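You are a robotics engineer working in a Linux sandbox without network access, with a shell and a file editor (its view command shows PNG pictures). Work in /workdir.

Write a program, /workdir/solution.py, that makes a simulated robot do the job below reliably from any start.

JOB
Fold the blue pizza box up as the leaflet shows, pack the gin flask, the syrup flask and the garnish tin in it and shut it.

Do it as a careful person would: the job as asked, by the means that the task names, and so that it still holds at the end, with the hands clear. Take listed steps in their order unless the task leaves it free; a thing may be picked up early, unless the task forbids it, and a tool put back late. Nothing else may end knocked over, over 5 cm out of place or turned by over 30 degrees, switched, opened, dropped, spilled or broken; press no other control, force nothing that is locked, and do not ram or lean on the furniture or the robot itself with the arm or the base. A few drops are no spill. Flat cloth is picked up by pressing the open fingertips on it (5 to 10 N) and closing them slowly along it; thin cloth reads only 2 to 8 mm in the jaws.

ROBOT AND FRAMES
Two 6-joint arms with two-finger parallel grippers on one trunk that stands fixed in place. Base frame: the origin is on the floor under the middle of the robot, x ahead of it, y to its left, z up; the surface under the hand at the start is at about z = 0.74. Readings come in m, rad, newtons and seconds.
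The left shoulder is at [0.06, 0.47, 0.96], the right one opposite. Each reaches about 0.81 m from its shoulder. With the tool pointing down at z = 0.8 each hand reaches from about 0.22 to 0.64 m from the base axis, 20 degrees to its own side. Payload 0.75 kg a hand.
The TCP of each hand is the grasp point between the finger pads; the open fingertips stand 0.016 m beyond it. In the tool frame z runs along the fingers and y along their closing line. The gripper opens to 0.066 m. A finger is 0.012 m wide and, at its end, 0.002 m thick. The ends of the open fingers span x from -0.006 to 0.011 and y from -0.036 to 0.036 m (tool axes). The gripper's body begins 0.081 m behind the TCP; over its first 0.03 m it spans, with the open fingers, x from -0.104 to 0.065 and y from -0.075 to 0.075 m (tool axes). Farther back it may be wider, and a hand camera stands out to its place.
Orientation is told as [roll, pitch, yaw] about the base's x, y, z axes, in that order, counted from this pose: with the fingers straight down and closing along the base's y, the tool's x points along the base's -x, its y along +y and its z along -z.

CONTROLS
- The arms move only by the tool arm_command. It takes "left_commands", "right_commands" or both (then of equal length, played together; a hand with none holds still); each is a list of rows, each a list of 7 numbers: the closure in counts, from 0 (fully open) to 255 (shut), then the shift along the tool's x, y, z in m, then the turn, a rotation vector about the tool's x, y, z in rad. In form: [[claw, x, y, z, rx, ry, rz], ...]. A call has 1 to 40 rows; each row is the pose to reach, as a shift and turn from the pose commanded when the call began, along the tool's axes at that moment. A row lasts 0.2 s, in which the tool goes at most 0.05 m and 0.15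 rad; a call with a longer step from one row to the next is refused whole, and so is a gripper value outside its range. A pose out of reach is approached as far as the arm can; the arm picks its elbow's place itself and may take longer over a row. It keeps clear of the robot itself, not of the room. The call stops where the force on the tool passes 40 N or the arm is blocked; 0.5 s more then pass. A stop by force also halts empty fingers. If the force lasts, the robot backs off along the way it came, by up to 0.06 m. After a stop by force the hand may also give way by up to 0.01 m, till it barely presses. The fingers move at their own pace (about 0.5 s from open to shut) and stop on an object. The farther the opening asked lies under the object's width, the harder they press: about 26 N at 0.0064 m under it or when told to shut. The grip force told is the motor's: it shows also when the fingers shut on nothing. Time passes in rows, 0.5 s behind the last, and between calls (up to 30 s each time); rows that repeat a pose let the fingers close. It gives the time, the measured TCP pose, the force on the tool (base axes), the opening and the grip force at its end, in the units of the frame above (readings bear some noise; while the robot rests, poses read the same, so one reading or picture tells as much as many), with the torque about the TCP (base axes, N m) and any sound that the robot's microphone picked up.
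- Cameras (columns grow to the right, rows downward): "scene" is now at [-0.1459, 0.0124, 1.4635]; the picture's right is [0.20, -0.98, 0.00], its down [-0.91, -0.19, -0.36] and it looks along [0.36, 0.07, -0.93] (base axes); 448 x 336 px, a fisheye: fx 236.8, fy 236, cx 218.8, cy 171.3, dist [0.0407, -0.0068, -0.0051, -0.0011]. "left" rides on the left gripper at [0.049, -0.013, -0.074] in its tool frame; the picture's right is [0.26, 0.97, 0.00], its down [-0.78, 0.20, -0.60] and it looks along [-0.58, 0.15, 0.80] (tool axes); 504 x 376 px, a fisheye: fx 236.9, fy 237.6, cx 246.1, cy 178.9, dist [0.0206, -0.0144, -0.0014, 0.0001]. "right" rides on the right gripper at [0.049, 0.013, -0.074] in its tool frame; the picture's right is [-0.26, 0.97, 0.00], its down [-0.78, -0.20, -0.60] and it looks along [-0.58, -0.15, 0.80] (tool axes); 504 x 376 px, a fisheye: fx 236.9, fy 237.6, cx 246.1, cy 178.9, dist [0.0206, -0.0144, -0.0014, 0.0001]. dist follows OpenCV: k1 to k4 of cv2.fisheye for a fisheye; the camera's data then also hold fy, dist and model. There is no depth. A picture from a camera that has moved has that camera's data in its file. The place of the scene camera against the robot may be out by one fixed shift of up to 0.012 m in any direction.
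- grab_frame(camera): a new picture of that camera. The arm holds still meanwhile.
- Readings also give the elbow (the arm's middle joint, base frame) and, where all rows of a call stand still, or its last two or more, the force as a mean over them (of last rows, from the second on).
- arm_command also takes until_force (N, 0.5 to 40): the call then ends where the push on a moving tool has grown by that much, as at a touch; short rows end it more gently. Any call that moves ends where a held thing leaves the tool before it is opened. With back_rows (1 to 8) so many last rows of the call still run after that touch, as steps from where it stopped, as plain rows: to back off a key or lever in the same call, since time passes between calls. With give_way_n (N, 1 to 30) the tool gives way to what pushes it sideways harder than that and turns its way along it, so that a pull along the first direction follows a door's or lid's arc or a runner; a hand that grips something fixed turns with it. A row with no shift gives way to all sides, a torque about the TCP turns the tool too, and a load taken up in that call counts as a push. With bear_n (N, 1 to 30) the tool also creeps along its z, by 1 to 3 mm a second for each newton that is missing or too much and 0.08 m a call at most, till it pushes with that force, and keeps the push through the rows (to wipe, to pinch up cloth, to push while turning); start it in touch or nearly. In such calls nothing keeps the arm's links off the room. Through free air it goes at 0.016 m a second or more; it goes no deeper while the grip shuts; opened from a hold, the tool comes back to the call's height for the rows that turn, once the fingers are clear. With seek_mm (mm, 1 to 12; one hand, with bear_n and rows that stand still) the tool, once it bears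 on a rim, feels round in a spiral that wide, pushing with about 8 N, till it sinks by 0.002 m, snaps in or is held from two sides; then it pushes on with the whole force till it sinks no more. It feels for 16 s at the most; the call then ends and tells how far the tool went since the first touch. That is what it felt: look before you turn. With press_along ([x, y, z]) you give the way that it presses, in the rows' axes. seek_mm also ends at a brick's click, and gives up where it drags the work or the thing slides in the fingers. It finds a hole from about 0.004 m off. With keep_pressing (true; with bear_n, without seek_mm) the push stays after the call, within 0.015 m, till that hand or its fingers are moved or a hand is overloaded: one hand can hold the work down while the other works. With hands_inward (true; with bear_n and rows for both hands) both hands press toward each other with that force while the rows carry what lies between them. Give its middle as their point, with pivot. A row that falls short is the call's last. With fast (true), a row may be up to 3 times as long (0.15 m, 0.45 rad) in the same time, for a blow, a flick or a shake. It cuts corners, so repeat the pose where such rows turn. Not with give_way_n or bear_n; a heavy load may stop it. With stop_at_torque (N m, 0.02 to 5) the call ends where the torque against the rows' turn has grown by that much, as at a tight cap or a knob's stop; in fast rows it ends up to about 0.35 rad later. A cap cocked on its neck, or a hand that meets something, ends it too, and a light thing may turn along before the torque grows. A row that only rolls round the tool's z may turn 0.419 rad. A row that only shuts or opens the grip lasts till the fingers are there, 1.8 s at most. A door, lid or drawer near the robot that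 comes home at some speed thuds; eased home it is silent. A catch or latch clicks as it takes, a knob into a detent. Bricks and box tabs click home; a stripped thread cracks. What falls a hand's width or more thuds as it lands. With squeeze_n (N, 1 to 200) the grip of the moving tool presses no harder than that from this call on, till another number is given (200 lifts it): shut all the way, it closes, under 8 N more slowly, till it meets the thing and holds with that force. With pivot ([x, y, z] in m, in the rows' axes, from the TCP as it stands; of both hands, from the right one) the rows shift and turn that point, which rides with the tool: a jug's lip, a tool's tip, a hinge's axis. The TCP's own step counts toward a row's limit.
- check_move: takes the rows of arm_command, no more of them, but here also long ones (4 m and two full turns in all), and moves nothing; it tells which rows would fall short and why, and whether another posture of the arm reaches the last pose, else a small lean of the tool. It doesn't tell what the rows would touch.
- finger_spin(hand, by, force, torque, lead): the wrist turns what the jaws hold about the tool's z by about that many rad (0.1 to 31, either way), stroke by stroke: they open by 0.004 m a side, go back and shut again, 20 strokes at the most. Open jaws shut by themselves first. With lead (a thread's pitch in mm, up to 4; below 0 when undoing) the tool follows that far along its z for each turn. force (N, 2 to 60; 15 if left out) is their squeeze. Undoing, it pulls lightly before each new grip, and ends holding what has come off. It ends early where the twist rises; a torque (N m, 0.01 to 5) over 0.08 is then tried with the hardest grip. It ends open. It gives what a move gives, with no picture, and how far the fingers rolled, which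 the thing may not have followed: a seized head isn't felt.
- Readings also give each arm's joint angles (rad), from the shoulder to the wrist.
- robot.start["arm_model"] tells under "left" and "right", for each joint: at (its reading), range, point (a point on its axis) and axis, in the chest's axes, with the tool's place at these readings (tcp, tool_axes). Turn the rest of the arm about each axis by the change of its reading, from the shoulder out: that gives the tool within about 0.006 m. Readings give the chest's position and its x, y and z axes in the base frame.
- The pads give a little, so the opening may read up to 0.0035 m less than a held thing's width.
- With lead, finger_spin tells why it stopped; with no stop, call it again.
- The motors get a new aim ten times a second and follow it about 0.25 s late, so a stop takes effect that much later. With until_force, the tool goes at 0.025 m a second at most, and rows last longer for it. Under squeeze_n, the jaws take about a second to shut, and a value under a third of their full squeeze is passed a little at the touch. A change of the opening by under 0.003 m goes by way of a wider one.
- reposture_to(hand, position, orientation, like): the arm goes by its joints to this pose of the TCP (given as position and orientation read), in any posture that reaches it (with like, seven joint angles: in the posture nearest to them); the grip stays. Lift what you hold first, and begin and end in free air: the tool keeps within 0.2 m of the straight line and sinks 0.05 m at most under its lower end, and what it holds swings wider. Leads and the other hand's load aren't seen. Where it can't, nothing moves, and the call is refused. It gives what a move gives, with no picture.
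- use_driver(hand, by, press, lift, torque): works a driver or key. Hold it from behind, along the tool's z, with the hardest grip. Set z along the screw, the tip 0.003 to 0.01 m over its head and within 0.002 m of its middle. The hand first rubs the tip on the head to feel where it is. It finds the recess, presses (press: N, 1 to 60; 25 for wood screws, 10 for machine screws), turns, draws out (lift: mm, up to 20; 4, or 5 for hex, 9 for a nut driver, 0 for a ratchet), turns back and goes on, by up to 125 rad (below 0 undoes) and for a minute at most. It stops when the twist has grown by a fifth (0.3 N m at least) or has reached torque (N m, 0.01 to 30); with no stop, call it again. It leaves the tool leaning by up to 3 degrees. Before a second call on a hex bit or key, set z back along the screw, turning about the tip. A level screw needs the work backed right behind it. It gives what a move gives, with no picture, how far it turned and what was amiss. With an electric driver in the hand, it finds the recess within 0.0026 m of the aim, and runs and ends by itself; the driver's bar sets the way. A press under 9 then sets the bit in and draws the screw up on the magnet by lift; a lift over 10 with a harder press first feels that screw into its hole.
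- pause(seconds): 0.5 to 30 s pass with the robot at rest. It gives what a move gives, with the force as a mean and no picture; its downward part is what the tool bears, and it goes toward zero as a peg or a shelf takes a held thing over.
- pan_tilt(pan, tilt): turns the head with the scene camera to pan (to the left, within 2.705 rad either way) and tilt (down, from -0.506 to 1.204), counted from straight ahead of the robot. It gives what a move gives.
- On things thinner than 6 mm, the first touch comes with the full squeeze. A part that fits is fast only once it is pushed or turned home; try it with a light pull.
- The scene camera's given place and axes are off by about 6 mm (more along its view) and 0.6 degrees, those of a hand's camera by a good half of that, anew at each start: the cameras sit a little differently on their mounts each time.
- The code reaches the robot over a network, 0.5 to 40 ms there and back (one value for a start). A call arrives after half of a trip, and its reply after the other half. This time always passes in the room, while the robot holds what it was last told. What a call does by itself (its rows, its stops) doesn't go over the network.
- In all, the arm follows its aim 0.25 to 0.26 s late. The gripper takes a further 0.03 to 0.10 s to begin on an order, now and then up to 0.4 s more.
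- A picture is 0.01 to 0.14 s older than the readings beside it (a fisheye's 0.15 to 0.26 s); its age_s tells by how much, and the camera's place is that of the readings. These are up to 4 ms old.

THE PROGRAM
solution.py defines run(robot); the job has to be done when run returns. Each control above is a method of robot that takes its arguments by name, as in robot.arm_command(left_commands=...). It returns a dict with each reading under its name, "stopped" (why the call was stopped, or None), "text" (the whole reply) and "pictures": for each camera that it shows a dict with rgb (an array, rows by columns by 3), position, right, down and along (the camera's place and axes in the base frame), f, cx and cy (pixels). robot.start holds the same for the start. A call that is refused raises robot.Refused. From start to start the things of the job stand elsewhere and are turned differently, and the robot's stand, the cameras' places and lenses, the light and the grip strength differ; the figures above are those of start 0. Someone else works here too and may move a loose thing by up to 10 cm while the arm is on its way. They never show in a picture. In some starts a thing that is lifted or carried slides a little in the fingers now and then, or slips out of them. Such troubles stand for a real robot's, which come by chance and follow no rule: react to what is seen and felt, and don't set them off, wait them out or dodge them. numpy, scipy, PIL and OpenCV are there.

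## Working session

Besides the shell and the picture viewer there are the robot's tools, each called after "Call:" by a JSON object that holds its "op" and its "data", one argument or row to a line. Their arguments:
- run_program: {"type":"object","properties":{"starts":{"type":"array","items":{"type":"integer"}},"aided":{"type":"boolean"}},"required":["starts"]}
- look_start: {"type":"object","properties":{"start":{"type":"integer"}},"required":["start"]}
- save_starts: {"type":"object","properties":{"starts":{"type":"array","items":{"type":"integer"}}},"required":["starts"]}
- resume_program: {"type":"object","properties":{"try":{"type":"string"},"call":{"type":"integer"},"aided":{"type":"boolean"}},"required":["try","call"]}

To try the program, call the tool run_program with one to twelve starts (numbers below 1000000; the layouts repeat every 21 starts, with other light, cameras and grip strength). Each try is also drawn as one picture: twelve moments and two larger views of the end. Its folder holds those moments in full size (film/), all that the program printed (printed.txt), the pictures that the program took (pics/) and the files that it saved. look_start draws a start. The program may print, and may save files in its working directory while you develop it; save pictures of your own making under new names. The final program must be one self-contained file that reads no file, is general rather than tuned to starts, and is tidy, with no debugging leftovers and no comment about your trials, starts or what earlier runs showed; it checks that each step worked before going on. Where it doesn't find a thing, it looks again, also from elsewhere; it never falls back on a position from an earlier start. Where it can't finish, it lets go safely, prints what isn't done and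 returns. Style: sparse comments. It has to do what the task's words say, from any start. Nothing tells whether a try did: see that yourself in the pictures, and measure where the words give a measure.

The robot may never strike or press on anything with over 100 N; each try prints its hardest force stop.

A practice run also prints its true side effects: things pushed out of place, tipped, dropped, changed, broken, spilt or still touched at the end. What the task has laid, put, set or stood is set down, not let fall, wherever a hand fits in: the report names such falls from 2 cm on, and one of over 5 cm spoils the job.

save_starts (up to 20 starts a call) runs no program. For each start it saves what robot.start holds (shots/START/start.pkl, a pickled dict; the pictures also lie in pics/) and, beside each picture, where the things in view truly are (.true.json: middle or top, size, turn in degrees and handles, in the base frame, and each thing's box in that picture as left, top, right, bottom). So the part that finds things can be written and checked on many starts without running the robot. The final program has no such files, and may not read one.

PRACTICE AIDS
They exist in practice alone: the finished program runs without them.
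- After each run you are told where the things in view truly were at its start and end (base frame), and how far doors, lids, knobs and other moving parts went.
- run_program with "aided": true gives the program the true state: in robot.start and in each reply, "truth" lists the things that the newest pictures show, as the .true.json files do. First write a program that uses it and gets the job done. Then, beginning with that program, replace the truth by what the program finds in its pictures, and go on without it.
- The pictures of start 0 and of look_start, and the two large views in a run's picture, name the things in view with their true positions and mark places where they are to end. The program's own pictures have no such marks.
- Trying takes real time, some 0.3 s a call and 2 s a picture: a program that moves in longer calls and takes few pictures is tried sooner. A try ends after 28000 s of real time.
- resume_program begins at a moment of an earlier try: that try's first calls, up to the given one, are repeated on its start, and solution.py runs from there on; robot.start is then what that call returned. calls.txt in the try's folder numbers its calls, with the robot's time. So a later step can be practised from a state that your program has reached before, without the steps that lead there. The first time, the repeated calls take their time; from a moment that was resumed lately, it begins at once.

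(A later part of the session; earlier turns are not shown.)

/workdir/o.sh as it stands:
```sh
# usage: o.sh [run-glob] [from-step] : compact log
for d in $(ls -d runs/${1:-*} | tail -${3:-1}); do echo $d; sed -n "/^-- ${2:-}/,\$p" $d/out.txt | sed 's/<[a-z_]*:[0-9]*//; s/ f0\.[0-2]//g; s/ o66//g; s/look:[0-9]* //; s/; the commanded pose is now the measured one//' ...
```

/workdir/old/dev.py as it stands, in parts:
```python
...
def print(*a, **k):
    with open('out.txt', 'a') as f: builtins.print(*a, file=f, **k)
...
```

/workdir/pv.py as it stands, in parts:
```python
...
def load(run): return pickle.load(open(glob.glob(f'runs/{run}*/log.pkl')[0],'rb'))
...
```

```bash
cd /workdir && grep -E '^#(1[89][0-9]|20[0-9]|23[0-6]) .* l\[' runs/073_start14/out.txt | cut -c1-110; grep -E '^#189' runs/073_start14/out.txt; echo; grep -E 'press:2[2-8]<fold_side' runs/073_start14/out.txt | cut -c1-90 | sed -n 1,30p; sed -n 186,192p runs/073_start14/calls.txt | cut -c1-400
```

```text
#180 press:26<fold_side:169 l[12 23 10] o66 f0.2 box=416,-120,-8,0
#181 press:27<fold_side:169 l[13 23 8] o66 f0.1
#182 press:28<fold_side:169 l[12 24 9] o66 f0.0
#191 let_go:122 l[0 46 82] o66 f0.0
#192 park:49<let_go:123 l[-232 378 361] o66 f0.0
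#206 press:22<fold_side:169 l[32 10 90] o66 f0.0
#209 press:24<fold_side:169 l[30 12 70] o66 f0.0
#232 fold_side:206 l[17 11 50] o66 f0.0
#233 park:49<fold_side:207 l[-204 373 349] o66 f0.1
#189 fold_side:190 r[-68 -43 28] o30 f0.6 s-=133 box=419,-117,-6,0 !stopped in row 12 (right hand): the force on the tool passed its limit at 40 N (the readings are from after the stop); the commanded pose is now the measured on

#98 press:22<fold_side:169 l[-46 0 38] o66 f0.0
#101 press:24<fold_side:169 l[-44 4 19] o66 f0.0
#102 press:25<fold_side:169 l[-42 5 12] o66 f0.2
#103 press:26<fold_side:169 l[-40 3 10] o66 f0.0
#104 press:27<fold_side:169 l[-41 3 9] o66 f0.0
#105 press:28<fold_side:169 l[-41 3 9] o66 f0.0
#175 press:22<fold_side:169 l[12 12 38] o66 f0.2
#178 press:24<fold_side:169 l[11 22 15] o66 f0.0
#179 press:25<fold_side:169 l[11 24 10] o66 f0.0 front=0.8 back=-0.0
#180 press:26<fold_side:169 l[12 23 10] o66 f0.2 box=416,-120,-8,0
#181 press:27<fold_side:169 l[13 23 8] o66 f0.1
#182 press:28<fold_side:169 l[12 24 9] o66 f0.0
#206 press:22<fold_side:169 l[32 10 90] o66 f0.0
#209 press:24<fold_side:169 l[30 12 70] o66 f0.0
#210 press:25<fold_side:169 l[32 11 63] o66 f0.0
#211 press:25<fold_side:169 l[18 11 43] o66 f0.1
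#212 press:25<fold_side:169 l[17 9 43] o66 f0.0
#213 press:25<fold_side:169 l[16 12 38] o66 f0.1
#214 press:26<fold_side:169 l[18 10 30] o66 f0.1
#215 press:27<fold_side:169 l[13 16 9] o66 f0.0
#216 press:28<fold_side:169 l[13 17 9] o66 f0.1
186 306.9 s arm_command
187 310.6 s arm_command
188 312.4 s arm_command
189 315.5 s arm_command
190 317.1 s arm_command
191 318.6 s arm_command
192 324.0 s arm_command
```

```bash
cd /workdir && grep -h -B0 'held thing' runs/07[0-3]*/out.txt | cut -c1-260 | head -8; grep -c 'held thing' runs/07[0-3]*/out.txt; grep -rh 'commanded pose' runs/0[2-6]*/out.txt runs/0[2-6]*/printed.txt 2>/dev/null | sed 's/.*stopped/stopped/' | cut -c1-330 | sed 's/[0-9]\+/N/g' | sort | uniq -c | sort -rn | head
```

```text
#251 crack:108 r[94 -36 85] o0 f25.6 !stopped in row 11 (right hand): the held thing left the tool; the commanded pose is now the measured one
--
#328 squeeze:269<roll_front:293 l[-13 77 14] o10 f1.4 inner=108 top=70 !stopped in row 3 (left hand): the held thing left the tool; the commanded pose is now the measured one
--
#376 fold_wing:75 r[89 -253 127] o9 f2.3 lid=-2.6 flap=-1.5 w+=66 !stopped in row 9 (right hand): the held thing left the tool; the commanded pose is now the measured one
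--
#428 flatten_flap:119 r[2 -256 92] o12 f2.7 back=30 flap=166 box=354,-25,-2,2 !stopped in row 6 (right hand): the held thing left the tool; the commanded pose is now the measured one
--
runs/070_start0/out.txt:0
runs/071_start0/out.txt:0
runs/072_start12/out.txt:5
runs/072_start17/out.txt:4
runs/072_start3/out.txt:6
runs/072_start8/out.txt:0
runs/073_start14/out.txt:9
runs/073_start18/out.txt:5
runs/073_start3/out.txt:4
runs/073_start8/out.txt:3
      8 stopped in row N (right hand): the held thing left the tool; the commanded pose is now the measured one
      4 stopped in row N (left hand): the held thing left the tool; the commanded pose is now the measured one
      2 stopped in row N (right hand): the force on the tool passed its limit at N N (the readings are from after the stop); the commanded pose is now the measured one
      2 stopped in row N (left hand): the force on the tool passed its limit at N N (the readings are from after the stop); the commanded pose is now the measured one
      1 stopped in row N (right hand): the force on the tool passed its limit at N N (the readings are from after the stop); the commanded pose is now the measured one  fit N tips [ N.N -N.N  N.  N.N -N.N   N.N] corr [ N.N  N.  -N. ] [ N.N -N.N  N.N]
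      1 stopped in row N (right hand): the force on the tool passed its limit at N N (the readings are from after the stop); the commanded pose is now the measured one  fit N tips [ N.N -N.N   N.N N.N -N.N   N.N] corr [ N.N  N.N -N.N] [ N.N -N.N  N.N]
      1 stopped in row N (right hand): the force on the tool passed its limit at N N (the readings are from after the stop); the commanded pose is now the measured one  fit N tips [ N.N -N.   N.N N.N -N.N   N.N] corr [ N.N  N.N -N.N] [ N.N -N.N  N.N]
      1 stopped in row N (right hand): the arm was blocked; the commanded pose is now the measured one
      1 stopped in row N (right hand): the arm was blocked (arm near the robot's body); the commanded pose is now the measured one
```

```bash
cd /workdir && for r in 072_start12 072_start17 072_start3 073_start3 073_start8 073_start18; do echo == $r; grep -E -A14 '^#[0-9]+ (crack|squeeze|fold_side|fold_ears).*held thing' runs/$r/out.txt | grep -E 'held thing|crack:11[0-9]|roll_front:(30[6-9]|29[89]|31.)|park' | cut -c1-120; done; echo; for r in 072_start12 073_start3; do echo $r; grep -E 'held thing|hold:|release:' runs/$r/out.txt | cut -c1-100; done
```

```text
== 072_start12
#251 crack:108 r[94 -36 85] o0 f25.6 !stopped in row 11 (right hand): the held thing left the tool; the commanded pose i
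#254 crack:110 r[95 -47 74] o0 f25.7
#255 crack:111 l[3 98 97] o4 f0.0
#256 park:49<crack:112 l[-110 406 362] o66 f0.1
#257 crack:113 r[100 -58 32] o0 f25.5
#258 slide:79<crack:116 r[103 -37 27] o0 f25.4 box=355,-126,0,0
#259 crack:117 r[120 -38 27] o30 f0.0 box=338,-128,1,0
#260 crack:118 r[118 -37 77] o30 f0.0
#261 crack:119 r[22 128 117] o66 f0.1
#264 park:49<survey:101 r[-99 -294 330] o66 f0.1
#328 squeeze:269<roll_front:293 l[-13 77 14] o10 f1.4 inner=108 top=70 !stopped in row 3 (left hand): the held thing lef
#335 roll_front:298 l[-15 91 4] o66 f0.0
#336 roll_front:299 l[-14 89 79] o66 f0.1
#338 park:49<roll_front:301 r[-144 -311 332] o66 f0.0
== 072_start17
#333 squeeze:269<roll_front:285 l[-25 76 18] o34 f1.7 front=89 e-+=90 top=97 inner=52 !stopped in row 4 (left hand): the
#338 squeeze:269<roll_front:293 l[-25 87 3] o16 f0.2 top=70 inner=109 box=363,-96,2,0 !stopped in row 4 (left hand): the
#346 roll_front:298 l[-28 100 8] o65 f0.0
#347 roll_front:299 l[-27 99 89] o65 f0.0
#349 park:49<roll_front:301 r[-132 -314 334] o66 f0.0
== 072_start3
== 073_start3
#261 squeeze:277<roll_front:293 l[-21 61 30] o39 f1.2 inner=37 !stopped in row 3 (left hand): the held thing left the to
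#265 squeeze:277<roll_front:298 l[-24 67 12] o30 f1.4 top=96
#267 squeeze:277<roll_front:301 l[-24 83 12] o10 f2.0 front=90 top=70 inner=109 !stopped in row 3 (left hand): the held 
#274 roll_front:306 l[-23 88 15] o66 f0.0
#275 roll_front:307 l[-22 88 95] o66 f0.1
#276 roll_front:308 r[1 -9 93] o66 f0.1
#277 park:49<roll_front:309 r[-134 -307 338] o66 f0.1
#278 roll_front:310 l[-4 70 92] o66 f0.1
   see #280 look:85<roll_front:311 110/125 odd3 local[-2 1 -1] world[-2 3] -1 front:92(90) top:81(81) inner:98(98)
== 073_start8
== 073_start18

072_start12
#251 crack:108 r[94 -36 85] o0 f25.6 !stopped in row 11 (right hand): the held thing left the tool; 
#328 squeeze:269<roll_front:293 l[-13 77 14] o10 f1.4 inner=108 top=70 !stopped in row 3 (left hand)
#342 hold:9<fold_back:37 l[-1 97 61] o45 f0.0
   see #344 look:85<hold:10 126/127 odd1 local[0 -4 1] world[0 -3] 1 front:95(90)
#345 hold:11<fold_back:37 l[1 95 16] o45 f0.1
#346 hold:12<fold_back:37 l[2 85 15] o8 f33.1 box=364,-98,4,0
#347 hold:15<fold_back:37 l[2 85 16] o8 f33.0 box=357,-22,-1,0
#348 hold:16<fold_back:37 l[2 85 16] o8 f33.5
#349 hold:17<fold_back:37 l[1 84 16] o8 f33.1
#362 hold:15<fold_wing:61 l[2 85 16] o8 f32.9 box=352,-22,-4,0
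#363 hold:16<fold_wing:61 l[2 85 15] o8 f33.4
#364 hold:17<fold_wing:61 l[2 85 15] o8 f32.5 back=33
#376 fold_wing:75 r[89 -253 127] o9 f2.3 lid=-2.6 flap=-1.5 w+=66 !stopped in row 9 (right hand): th
#383 hold:15<fold_wing:61 l[0 85 19] o8 f32.7 box=375,-24,9,1
#384 hold:16<fold_wing:61 l[0 85 17] o8 f32.8
#385 hold:17<fold_wing:61 l[-1 85 17] o8 f33.2
#401 hold:15<fold_flap:84 l[3 85 16] o8 f32.8 box=359,-22,0,0
#402 hold:16<fold_flap:84 l[2 85 16] o8 f33.3
#403 hold:17<fold_flap:84 l[2 85 16] o8 f33.0
#418 hold:15<flatten_flap:105 l[2 85 19] o8 f33.3 lid=-1.0
#419 hold:16<flatten_flap:105 l[3 85 18] o8 f32.9
#420 hold:17<flatten_flap:105 l[3 84 18] o8 f33.1
#428 flatten_flap:119 r[2 -256 92] o12 f2.7 back=30 flap=166 box=354,-25,-2,2 !stopped in row 6 (rig
#435 release:22<pack:152 l[2 85 18] o30 f0.0
#436 release:23<pack:152 l[3 84 79] o30 f0.2
#491 set_down:82<carry:73 l[134 230 42] o0 f23.4 !stopped in row 1 (left hand): the held thing left 
073_start3
#261 squeeze:277<roll_front:293 l[-21 61 30] o39 f1.2 inner=37 !stopped in row 3 (left hand): the he
#267 squeeze:277<roll_front:301 l[-24 83 12] o10 f2.0 front=90 top=70 inner=109 !stopped in row 3 (l
#281 hold:9<fold_back:37 l[-1 94 79] o45 f0.1
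   see #283 look:85<hold:10 91/104 odd1 local[-2 1 -1] world[-3 2] -1 
#284 hold:11<fold_back:37 l[-1 91 30] o45 f0.0
#285 hold:12<fold_back:37 l[0 90 29] o8 f28.9
#286 hold:15<fold_back:37 l[0 91 30] o8 f29.0 box=361,-41,0,0
#287 hold:16<fold_back:37 l[0 92 29] o8 f28.8
#288 hold:17<fold_back:37 l[0 92 29] o8 f29.2
#301 hold:15<fold_wing:61 l[0 92 30] o8 f29.4 box=355,-40,-3,0
#302 hold:16<fold_wing:61 l[0 91 29] o8 f29.3
#303 hold:17<fold_wing:61 l[-1 91 30] o8 f29.0 back=35
#315 fold_wing:75 r[100 -249 132] o9 f2.0 w+=65 !stopped in row 9 (right hand): the held thing left 
#322 hold:15<fold_wing:61 l[-2 91 32] o8 f29.0 box=378,-41,10,1
#323 hold:16<fold_wing:61 l[-2 91 30] o8 f29.5
#324 hold:17<fold_wing:61 l[-1 91 30] o8 f28.8
#334 fold_wing:75 r[-93 -254 130] o9 f1.7 w-=62 !stopped in row 10 (right hand): the held thing left
#341 hold:15<fold_flap:84 l[-1 91 30] o8 f28.8 box=364,-41,1,0
#342 hold:16<fold_flap:84 l[0 91 29] o8 f28.7
#343 hold:17<fold_flap:84 l[0 92 29] o8 f29.0
#359 hold:15<flatten_flap:105 l[-2 91 31] o8 f29.4
#360 hold:16<flatten_flap:105 l[-2 91 31] o8 f29.2 lid=-0.8
#361 hold:17<flatten_flap:105 l[-1 91 31] o8 f28.6
#378 release:22<pack:156 l[-1 90 31] o31 f0.1
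#379 release:23<pack:156 l[-2 91 90] o31 f0.1
```

```bash
cd /workdir; python3 - <<'E'
import json,glob
for f in glob.glob('shots/3/pics/*scene*.true.json')[:1]:
    j=json.load(open(f))
    for t in (j if isinstance(j,list) else j['things']):
        if any(k in t['name'] for k in ('flap','lid','box')) and not any(k in t['name'] for k in ('ear','side')): print({k:v for k,v in t.items() if k!='box'})
E
ls runs/073_start3; cat runs/073_start3/printed.txt | tail -20
```

```text
{'name': 'blue pizza box', 'centre': [0.352, -0.12, 0.741], 'size': [0.183, 0.193, 0.003], 'yaw': 174.0, 'tilt': 0, 'foot_top_z': [0.74, 0.743]}
{'name': 'blue pizza box front wall', 'centre': [0.365, 0.002, 0.741], 'moves': 'turns', 'axis': [0.99, -0.1, 0.0], 'pivot': [0.362, -0.024, 0.741], 'now': -0.0, 'shut_open': [90.0, 0.0]}
{'name': 'blue pizza box wall top', 'centre': [0.368, 0.03, 0.741], 'moves': 'turns', 'axis': [0.99, -0.1, 0.0], 'pivot': [0.367, 0.027, 0.741], 'now': -0.0, 'shut_open': [90.0, 0.0]}
{'name': 'blue pizza box back wall', 'centre': [0.34, -0.242, 0.741], 'moves': 'turns', 'axis': [-0.99, 0.1, 0.0], 'pivot': [0.342, -0.216, 0.741], 'now': -0.0, 'shut_open': [90.0, 0.0]}
{'name': 'blue pizza box inner wall', 'centre': [0.371, 0.059, 0.741], 'handles': [[0.372, 0.076, 0.741]], 'moves': 'turns', 'axis': [0.99, -0.1, 0.0], 'pivot': [0.368, 0.034, 0.741], 'now': 0.0, 'shut_open': [90.0, 0.0]}
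calls.txt
cp_0.pkl
cp_1.pkl
cp_10.pkl
cp_11.pkl
cp_12.pkl
cp_13.pkl
cp_14.pkl
cp_15.pkl
cp_16.pkl
cp_17.pkl
cp_2.pkl
cp_3.pkl
cp_4.pkl
cp_5.pkl
cp_6.pkl
cp_7.pkl
cp_8.pkl
cp_9.pkl
film
film.png
log.pkl
out.txt
pics
printed.txt
solution.py
```

```bash
cd /workdir && python3 - <<'E'
import pickle
L=pickle.load(open('runs/073_start3/log.pkl','rb'))
for n,t in L[-1]['things'].items():
    print(n,{k:v for k,v in t.items() if k in('now','shut_open','centre','tilt')})
E
```

```text
blue pizza box {'centre': [0.366, -0.042, 0.741], 'tilt': 0}
gin flask {'centre': [0.396, -0.027, 0.754], 'tilt': 0}
inside {}
syrup flask {'centre': [0.334, -0.027, 0.754], 'tilt': 0}
garnish tin {'centre': [0.365, -0.088, 0.755], 'tilt': 0}
front wall {'centre': [0.365, 0.055, 0.767], 'now': 89.5, 'shut_open': [90.0, 0.0]}
right side {'centre': [0.274, -0.043, 0.767], 'now': 89.7, 'shut_open': [90.0, 0.0]}
left side {'centre': [0.458, -0.04, 0.767], 'now': 89.6, 'shut_open': [90.0, 0.0]}
wall top {'centre': [0.365, 0.052, 0.793], 'now': 83.2, 'shut_open': [90.0, 0.0]}
back wall {'centre': [0.367, -0.138, 0.767], 'now': 90.5, 'shut_open': [90.0, 0.0]}
right front ear {'centre': [0.303, 0.051, 0.767], 'now': 89.6, 'shut_open': [90.0, 0.0]}
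inner wall {'centre': [0.365, 0.048, 0.768], 'now': 96.0, 'shut_open': [90.0, 0.0]}
left front ear {'centre': [0.422, 0.051, 0.767], 'now': 90.0, 'shut_open': [90.0, 0.0]}
right back ear {'centre': [0.303, -0.136, 0.767], 'now': 90.0, 'shut_open': [90.0, 0.0]}
left back ear {'centre': [0.43, -0.134, 0.767], 'now': 90.0, 'shut_open': [90.0, 0.0]}
leaflet {'centre': [0.643, -0.186, 0.873], 'tilt': 0}
right lid wing {'centre': [0.278, -0.045, 0.768], 'now': 88.0, 'shut_open': [90.0, 0.0]}
lid flap {'centre': [0.365, 0.039, 0.765], 'now': 102.9, 'shut_open': [90.0, 0.0]}
lid {'centre': [0.366, -0.046, 0.789], 'now': 91.9, 'shut_open': [90.0, 0.0]}
left lid wing {'centre': [0.454, -0.042, 0.768], 'now': 87.9, 'shut_open': [90.0, 0.0]}
siphon spout {'centre': [0.442, 0.53, 0.778], 'tilt': 90}
soda charger {'centre': [0.44, 0.58, 0.778], 'tilt': 0}
drying block {'centre': [0.44, 0.58, 0.76], 'tilt': 0}
charger holder {'centre': [0.57, 0.505, 0.777], 'tilt': 0}
```

View /workdir/runs/073_start3/film.png

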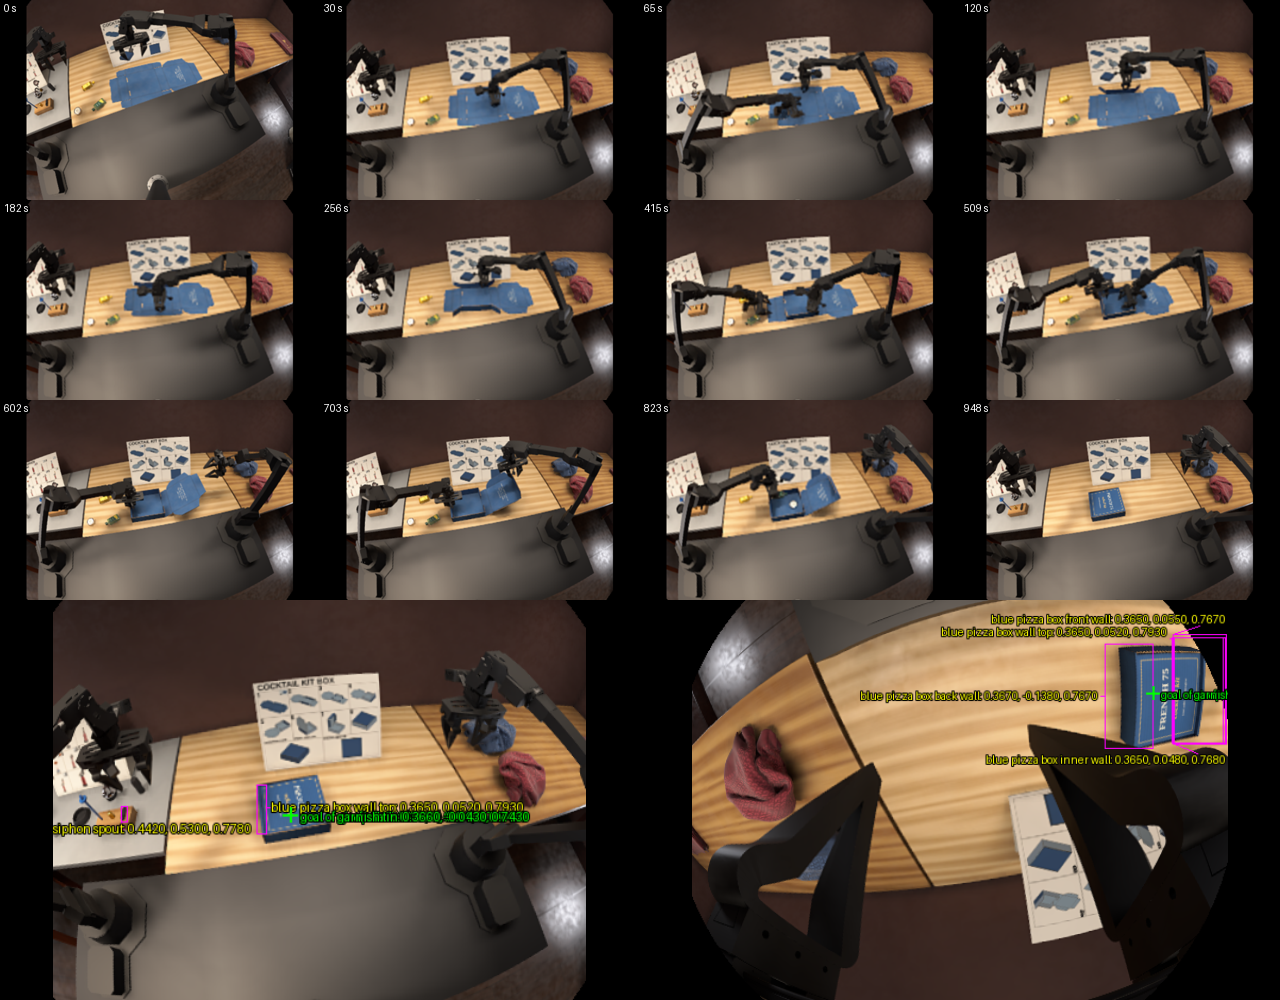

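```bash
cd /workdir && sh o.sh 073_start3 13 | sed -n '2,/^-- 14/p' | cut -c1-130; sh o.sh 073_start3 17 | cut -c1-150; for r in 072_start12 072_start17 073_start8; do echo $r;  sh o.sh $r 13 | sed -n '2,/^-- 14/p' | grep -E 'flap=' | cut -c1-110; done
```

```text
-- 13 set the flap: call 358 t 704
#359 hold:15 l[-2 91 31] o8 f29.4
#360 hold:16 l[-2 91 31] o8 f29.2 lid=-0.8
#361 hold:17 l[-1 91 31] o8 f28.6
#362 flatten_flap:110 r[-4 -342 136]
#363 flatten_flap:111 r[-2 -325 126]
#364 flatten_flap:111 r[-4 -324 124]
#365 flatten_flap:111 r[-2 -326 124]
#366 flatten_flap:111 r[-3 -325 125]
   see #368 167/172 odd7 local[5 -5 0] world[-1 0] 1 inner:103(97)
#369 flatten_flap:114 r[7 -330 128] o44
#370 flatten_flap:115 r[6 -318 120] o44
#371 flatten_flap:117 r[4 -270 95] o26 f0.9 back=34 flap=147 lid=-2.5
#372 flatten_flap:119 r[1 -263 101] o8 f14.6 back=32 flap=172 lid=0.8
#374 flatten_flap:122 r[5 -267 92] flap=104 lid=-1.3
#375 flatten_flap:123 r[6 -351 146]
   see #377 172/175 odd4 local[3 -6 1] world[0 -3] 1 inner:103(97) flap:101(104)
-- 14 pack the garnish tin: call 377 t 740
runs/073_start3
-- 17 shut the lid: call 461 t 860
#462 shut:152 l[22 151 85]
#463 shut:153 l[22 124 57]
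#464 shut:153 l[22 121 50]
   see #466 167/170 odd5 local[2 2 1] world[0 -1] 0 inner:103(96)
#467 shut:155 l[30 107 37] box=363,-44,0,0 gin=393,-30,-179,0,14 syr=331,-30,-180,0,14 gar=361,-90,-174,0,15
#468 shut:156 l[31 108 36]
#469 shut:159 r[56 -346 85]
#470 shut:161 r[56 -249 74]
#471 shut:163 r[57 -27 143] f0.5 back=90 e+-=90 lid=38
#473 shut:165 l[27 147 89]
#474 shut:168 l[-56 21 220]
#475 shut:169 l[-57 -40 222]
#477 e--=90
   see #477 145/155 odd6 local[-5 -1 1] world[-3 1] -1 inner:103(96) back:87(90) lid:42(39)
#478 shut:174 l[-61 -34 146] lid=40
#479 shut:174 l[-72 -40 159]
#480 shut:174 l[-72 -38 158]
#481 shut:174 l[-72 -36 148]
#482 shut:175 l[-72 -38 134]
#483 shut:181 l[-51 -42 133] r[47 -27 142] f0.9 w-=59 lid=38 w+=57
#484 shut:182 l[-23 -44 133] r[20 -28 143] f0.5 w-=114 w+=116
#485 shut:183 l[-22 -25 114] f0.6 r[18 -7 123] f0.4 w-=117 lid=53
#486 shut:184 l[-54 -25 113] r[43 -9 123] w-=88 w+=88 box=366,-42,0,0 gin=396,-28,-179,0,14 syr=333,-27,-180,0,14 gar=364,-88,-174,0,15
#487 shut:185 l[-56 -27 191]
#488 shut:187 l[-41 168 130]
   see #490 210/209 odd3 local[0 -4 2] world[-3 -3] -0 inner:105(96) back:91(90) lid:53(53) w+:91(88) w-:88(88)
#491 shut:189 r[45 13 66] f0.3 lid=86
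#492 shut:190 r[45 18 53] f0.5 lid=92
#494 shut:192 r[47 18 128]
   see #496 208/208 odd2 local[3 -3 2] world[-2 -3] -1 inner:105(96) back:93(90) lid:86(92)
-- DONE t 948
END front=90 s-=90 s+=90 top=83 back=90 e-+=90 inner=96 e++=90 e--=90 e+-=90 w-=88 flap=103 lid=92 w+=88
072_start12
#427 flatten_flap:117 r[1 -257 96] o34 f2.9 back=35 lid=-6 flap=131 box=357,-23,-2,1
#428 flatten_flap:119 r[2 -256 92] o12 f2.7 back=30 flap=166 box=354,-25,-2,2 !stopped in row 6 (right hand): 
#429 flatten_flap:119 r[2 -256 90] o8 f17.4 flap=172
#430 flatten_flap:120 inner=99 flap=166
#431 flatten_flap:122 r[-1 -261 85] back=32 flap=103
072_start17
#442 flatten_flap:117 r[-8 -235 133] o34 f1.7 lid=11 flap=135
#443 flatten_flap:119 r[-9 -237 129] o8 f5.5 lid=8 flap=172
#445 flatten_flap:122 r[-6 -242 126] flap=104
073_start8
#456 flatten_flap:117 r[-7 -276 84] o26 f0.9 back=31 flap=142
#457 flatten_flap:119 r[-7 -269 89] o8 f2.8 flap=172 box=363,-32,-1,1
#459 flatten_flap:122 r[-8 -272 80] flap=104
```

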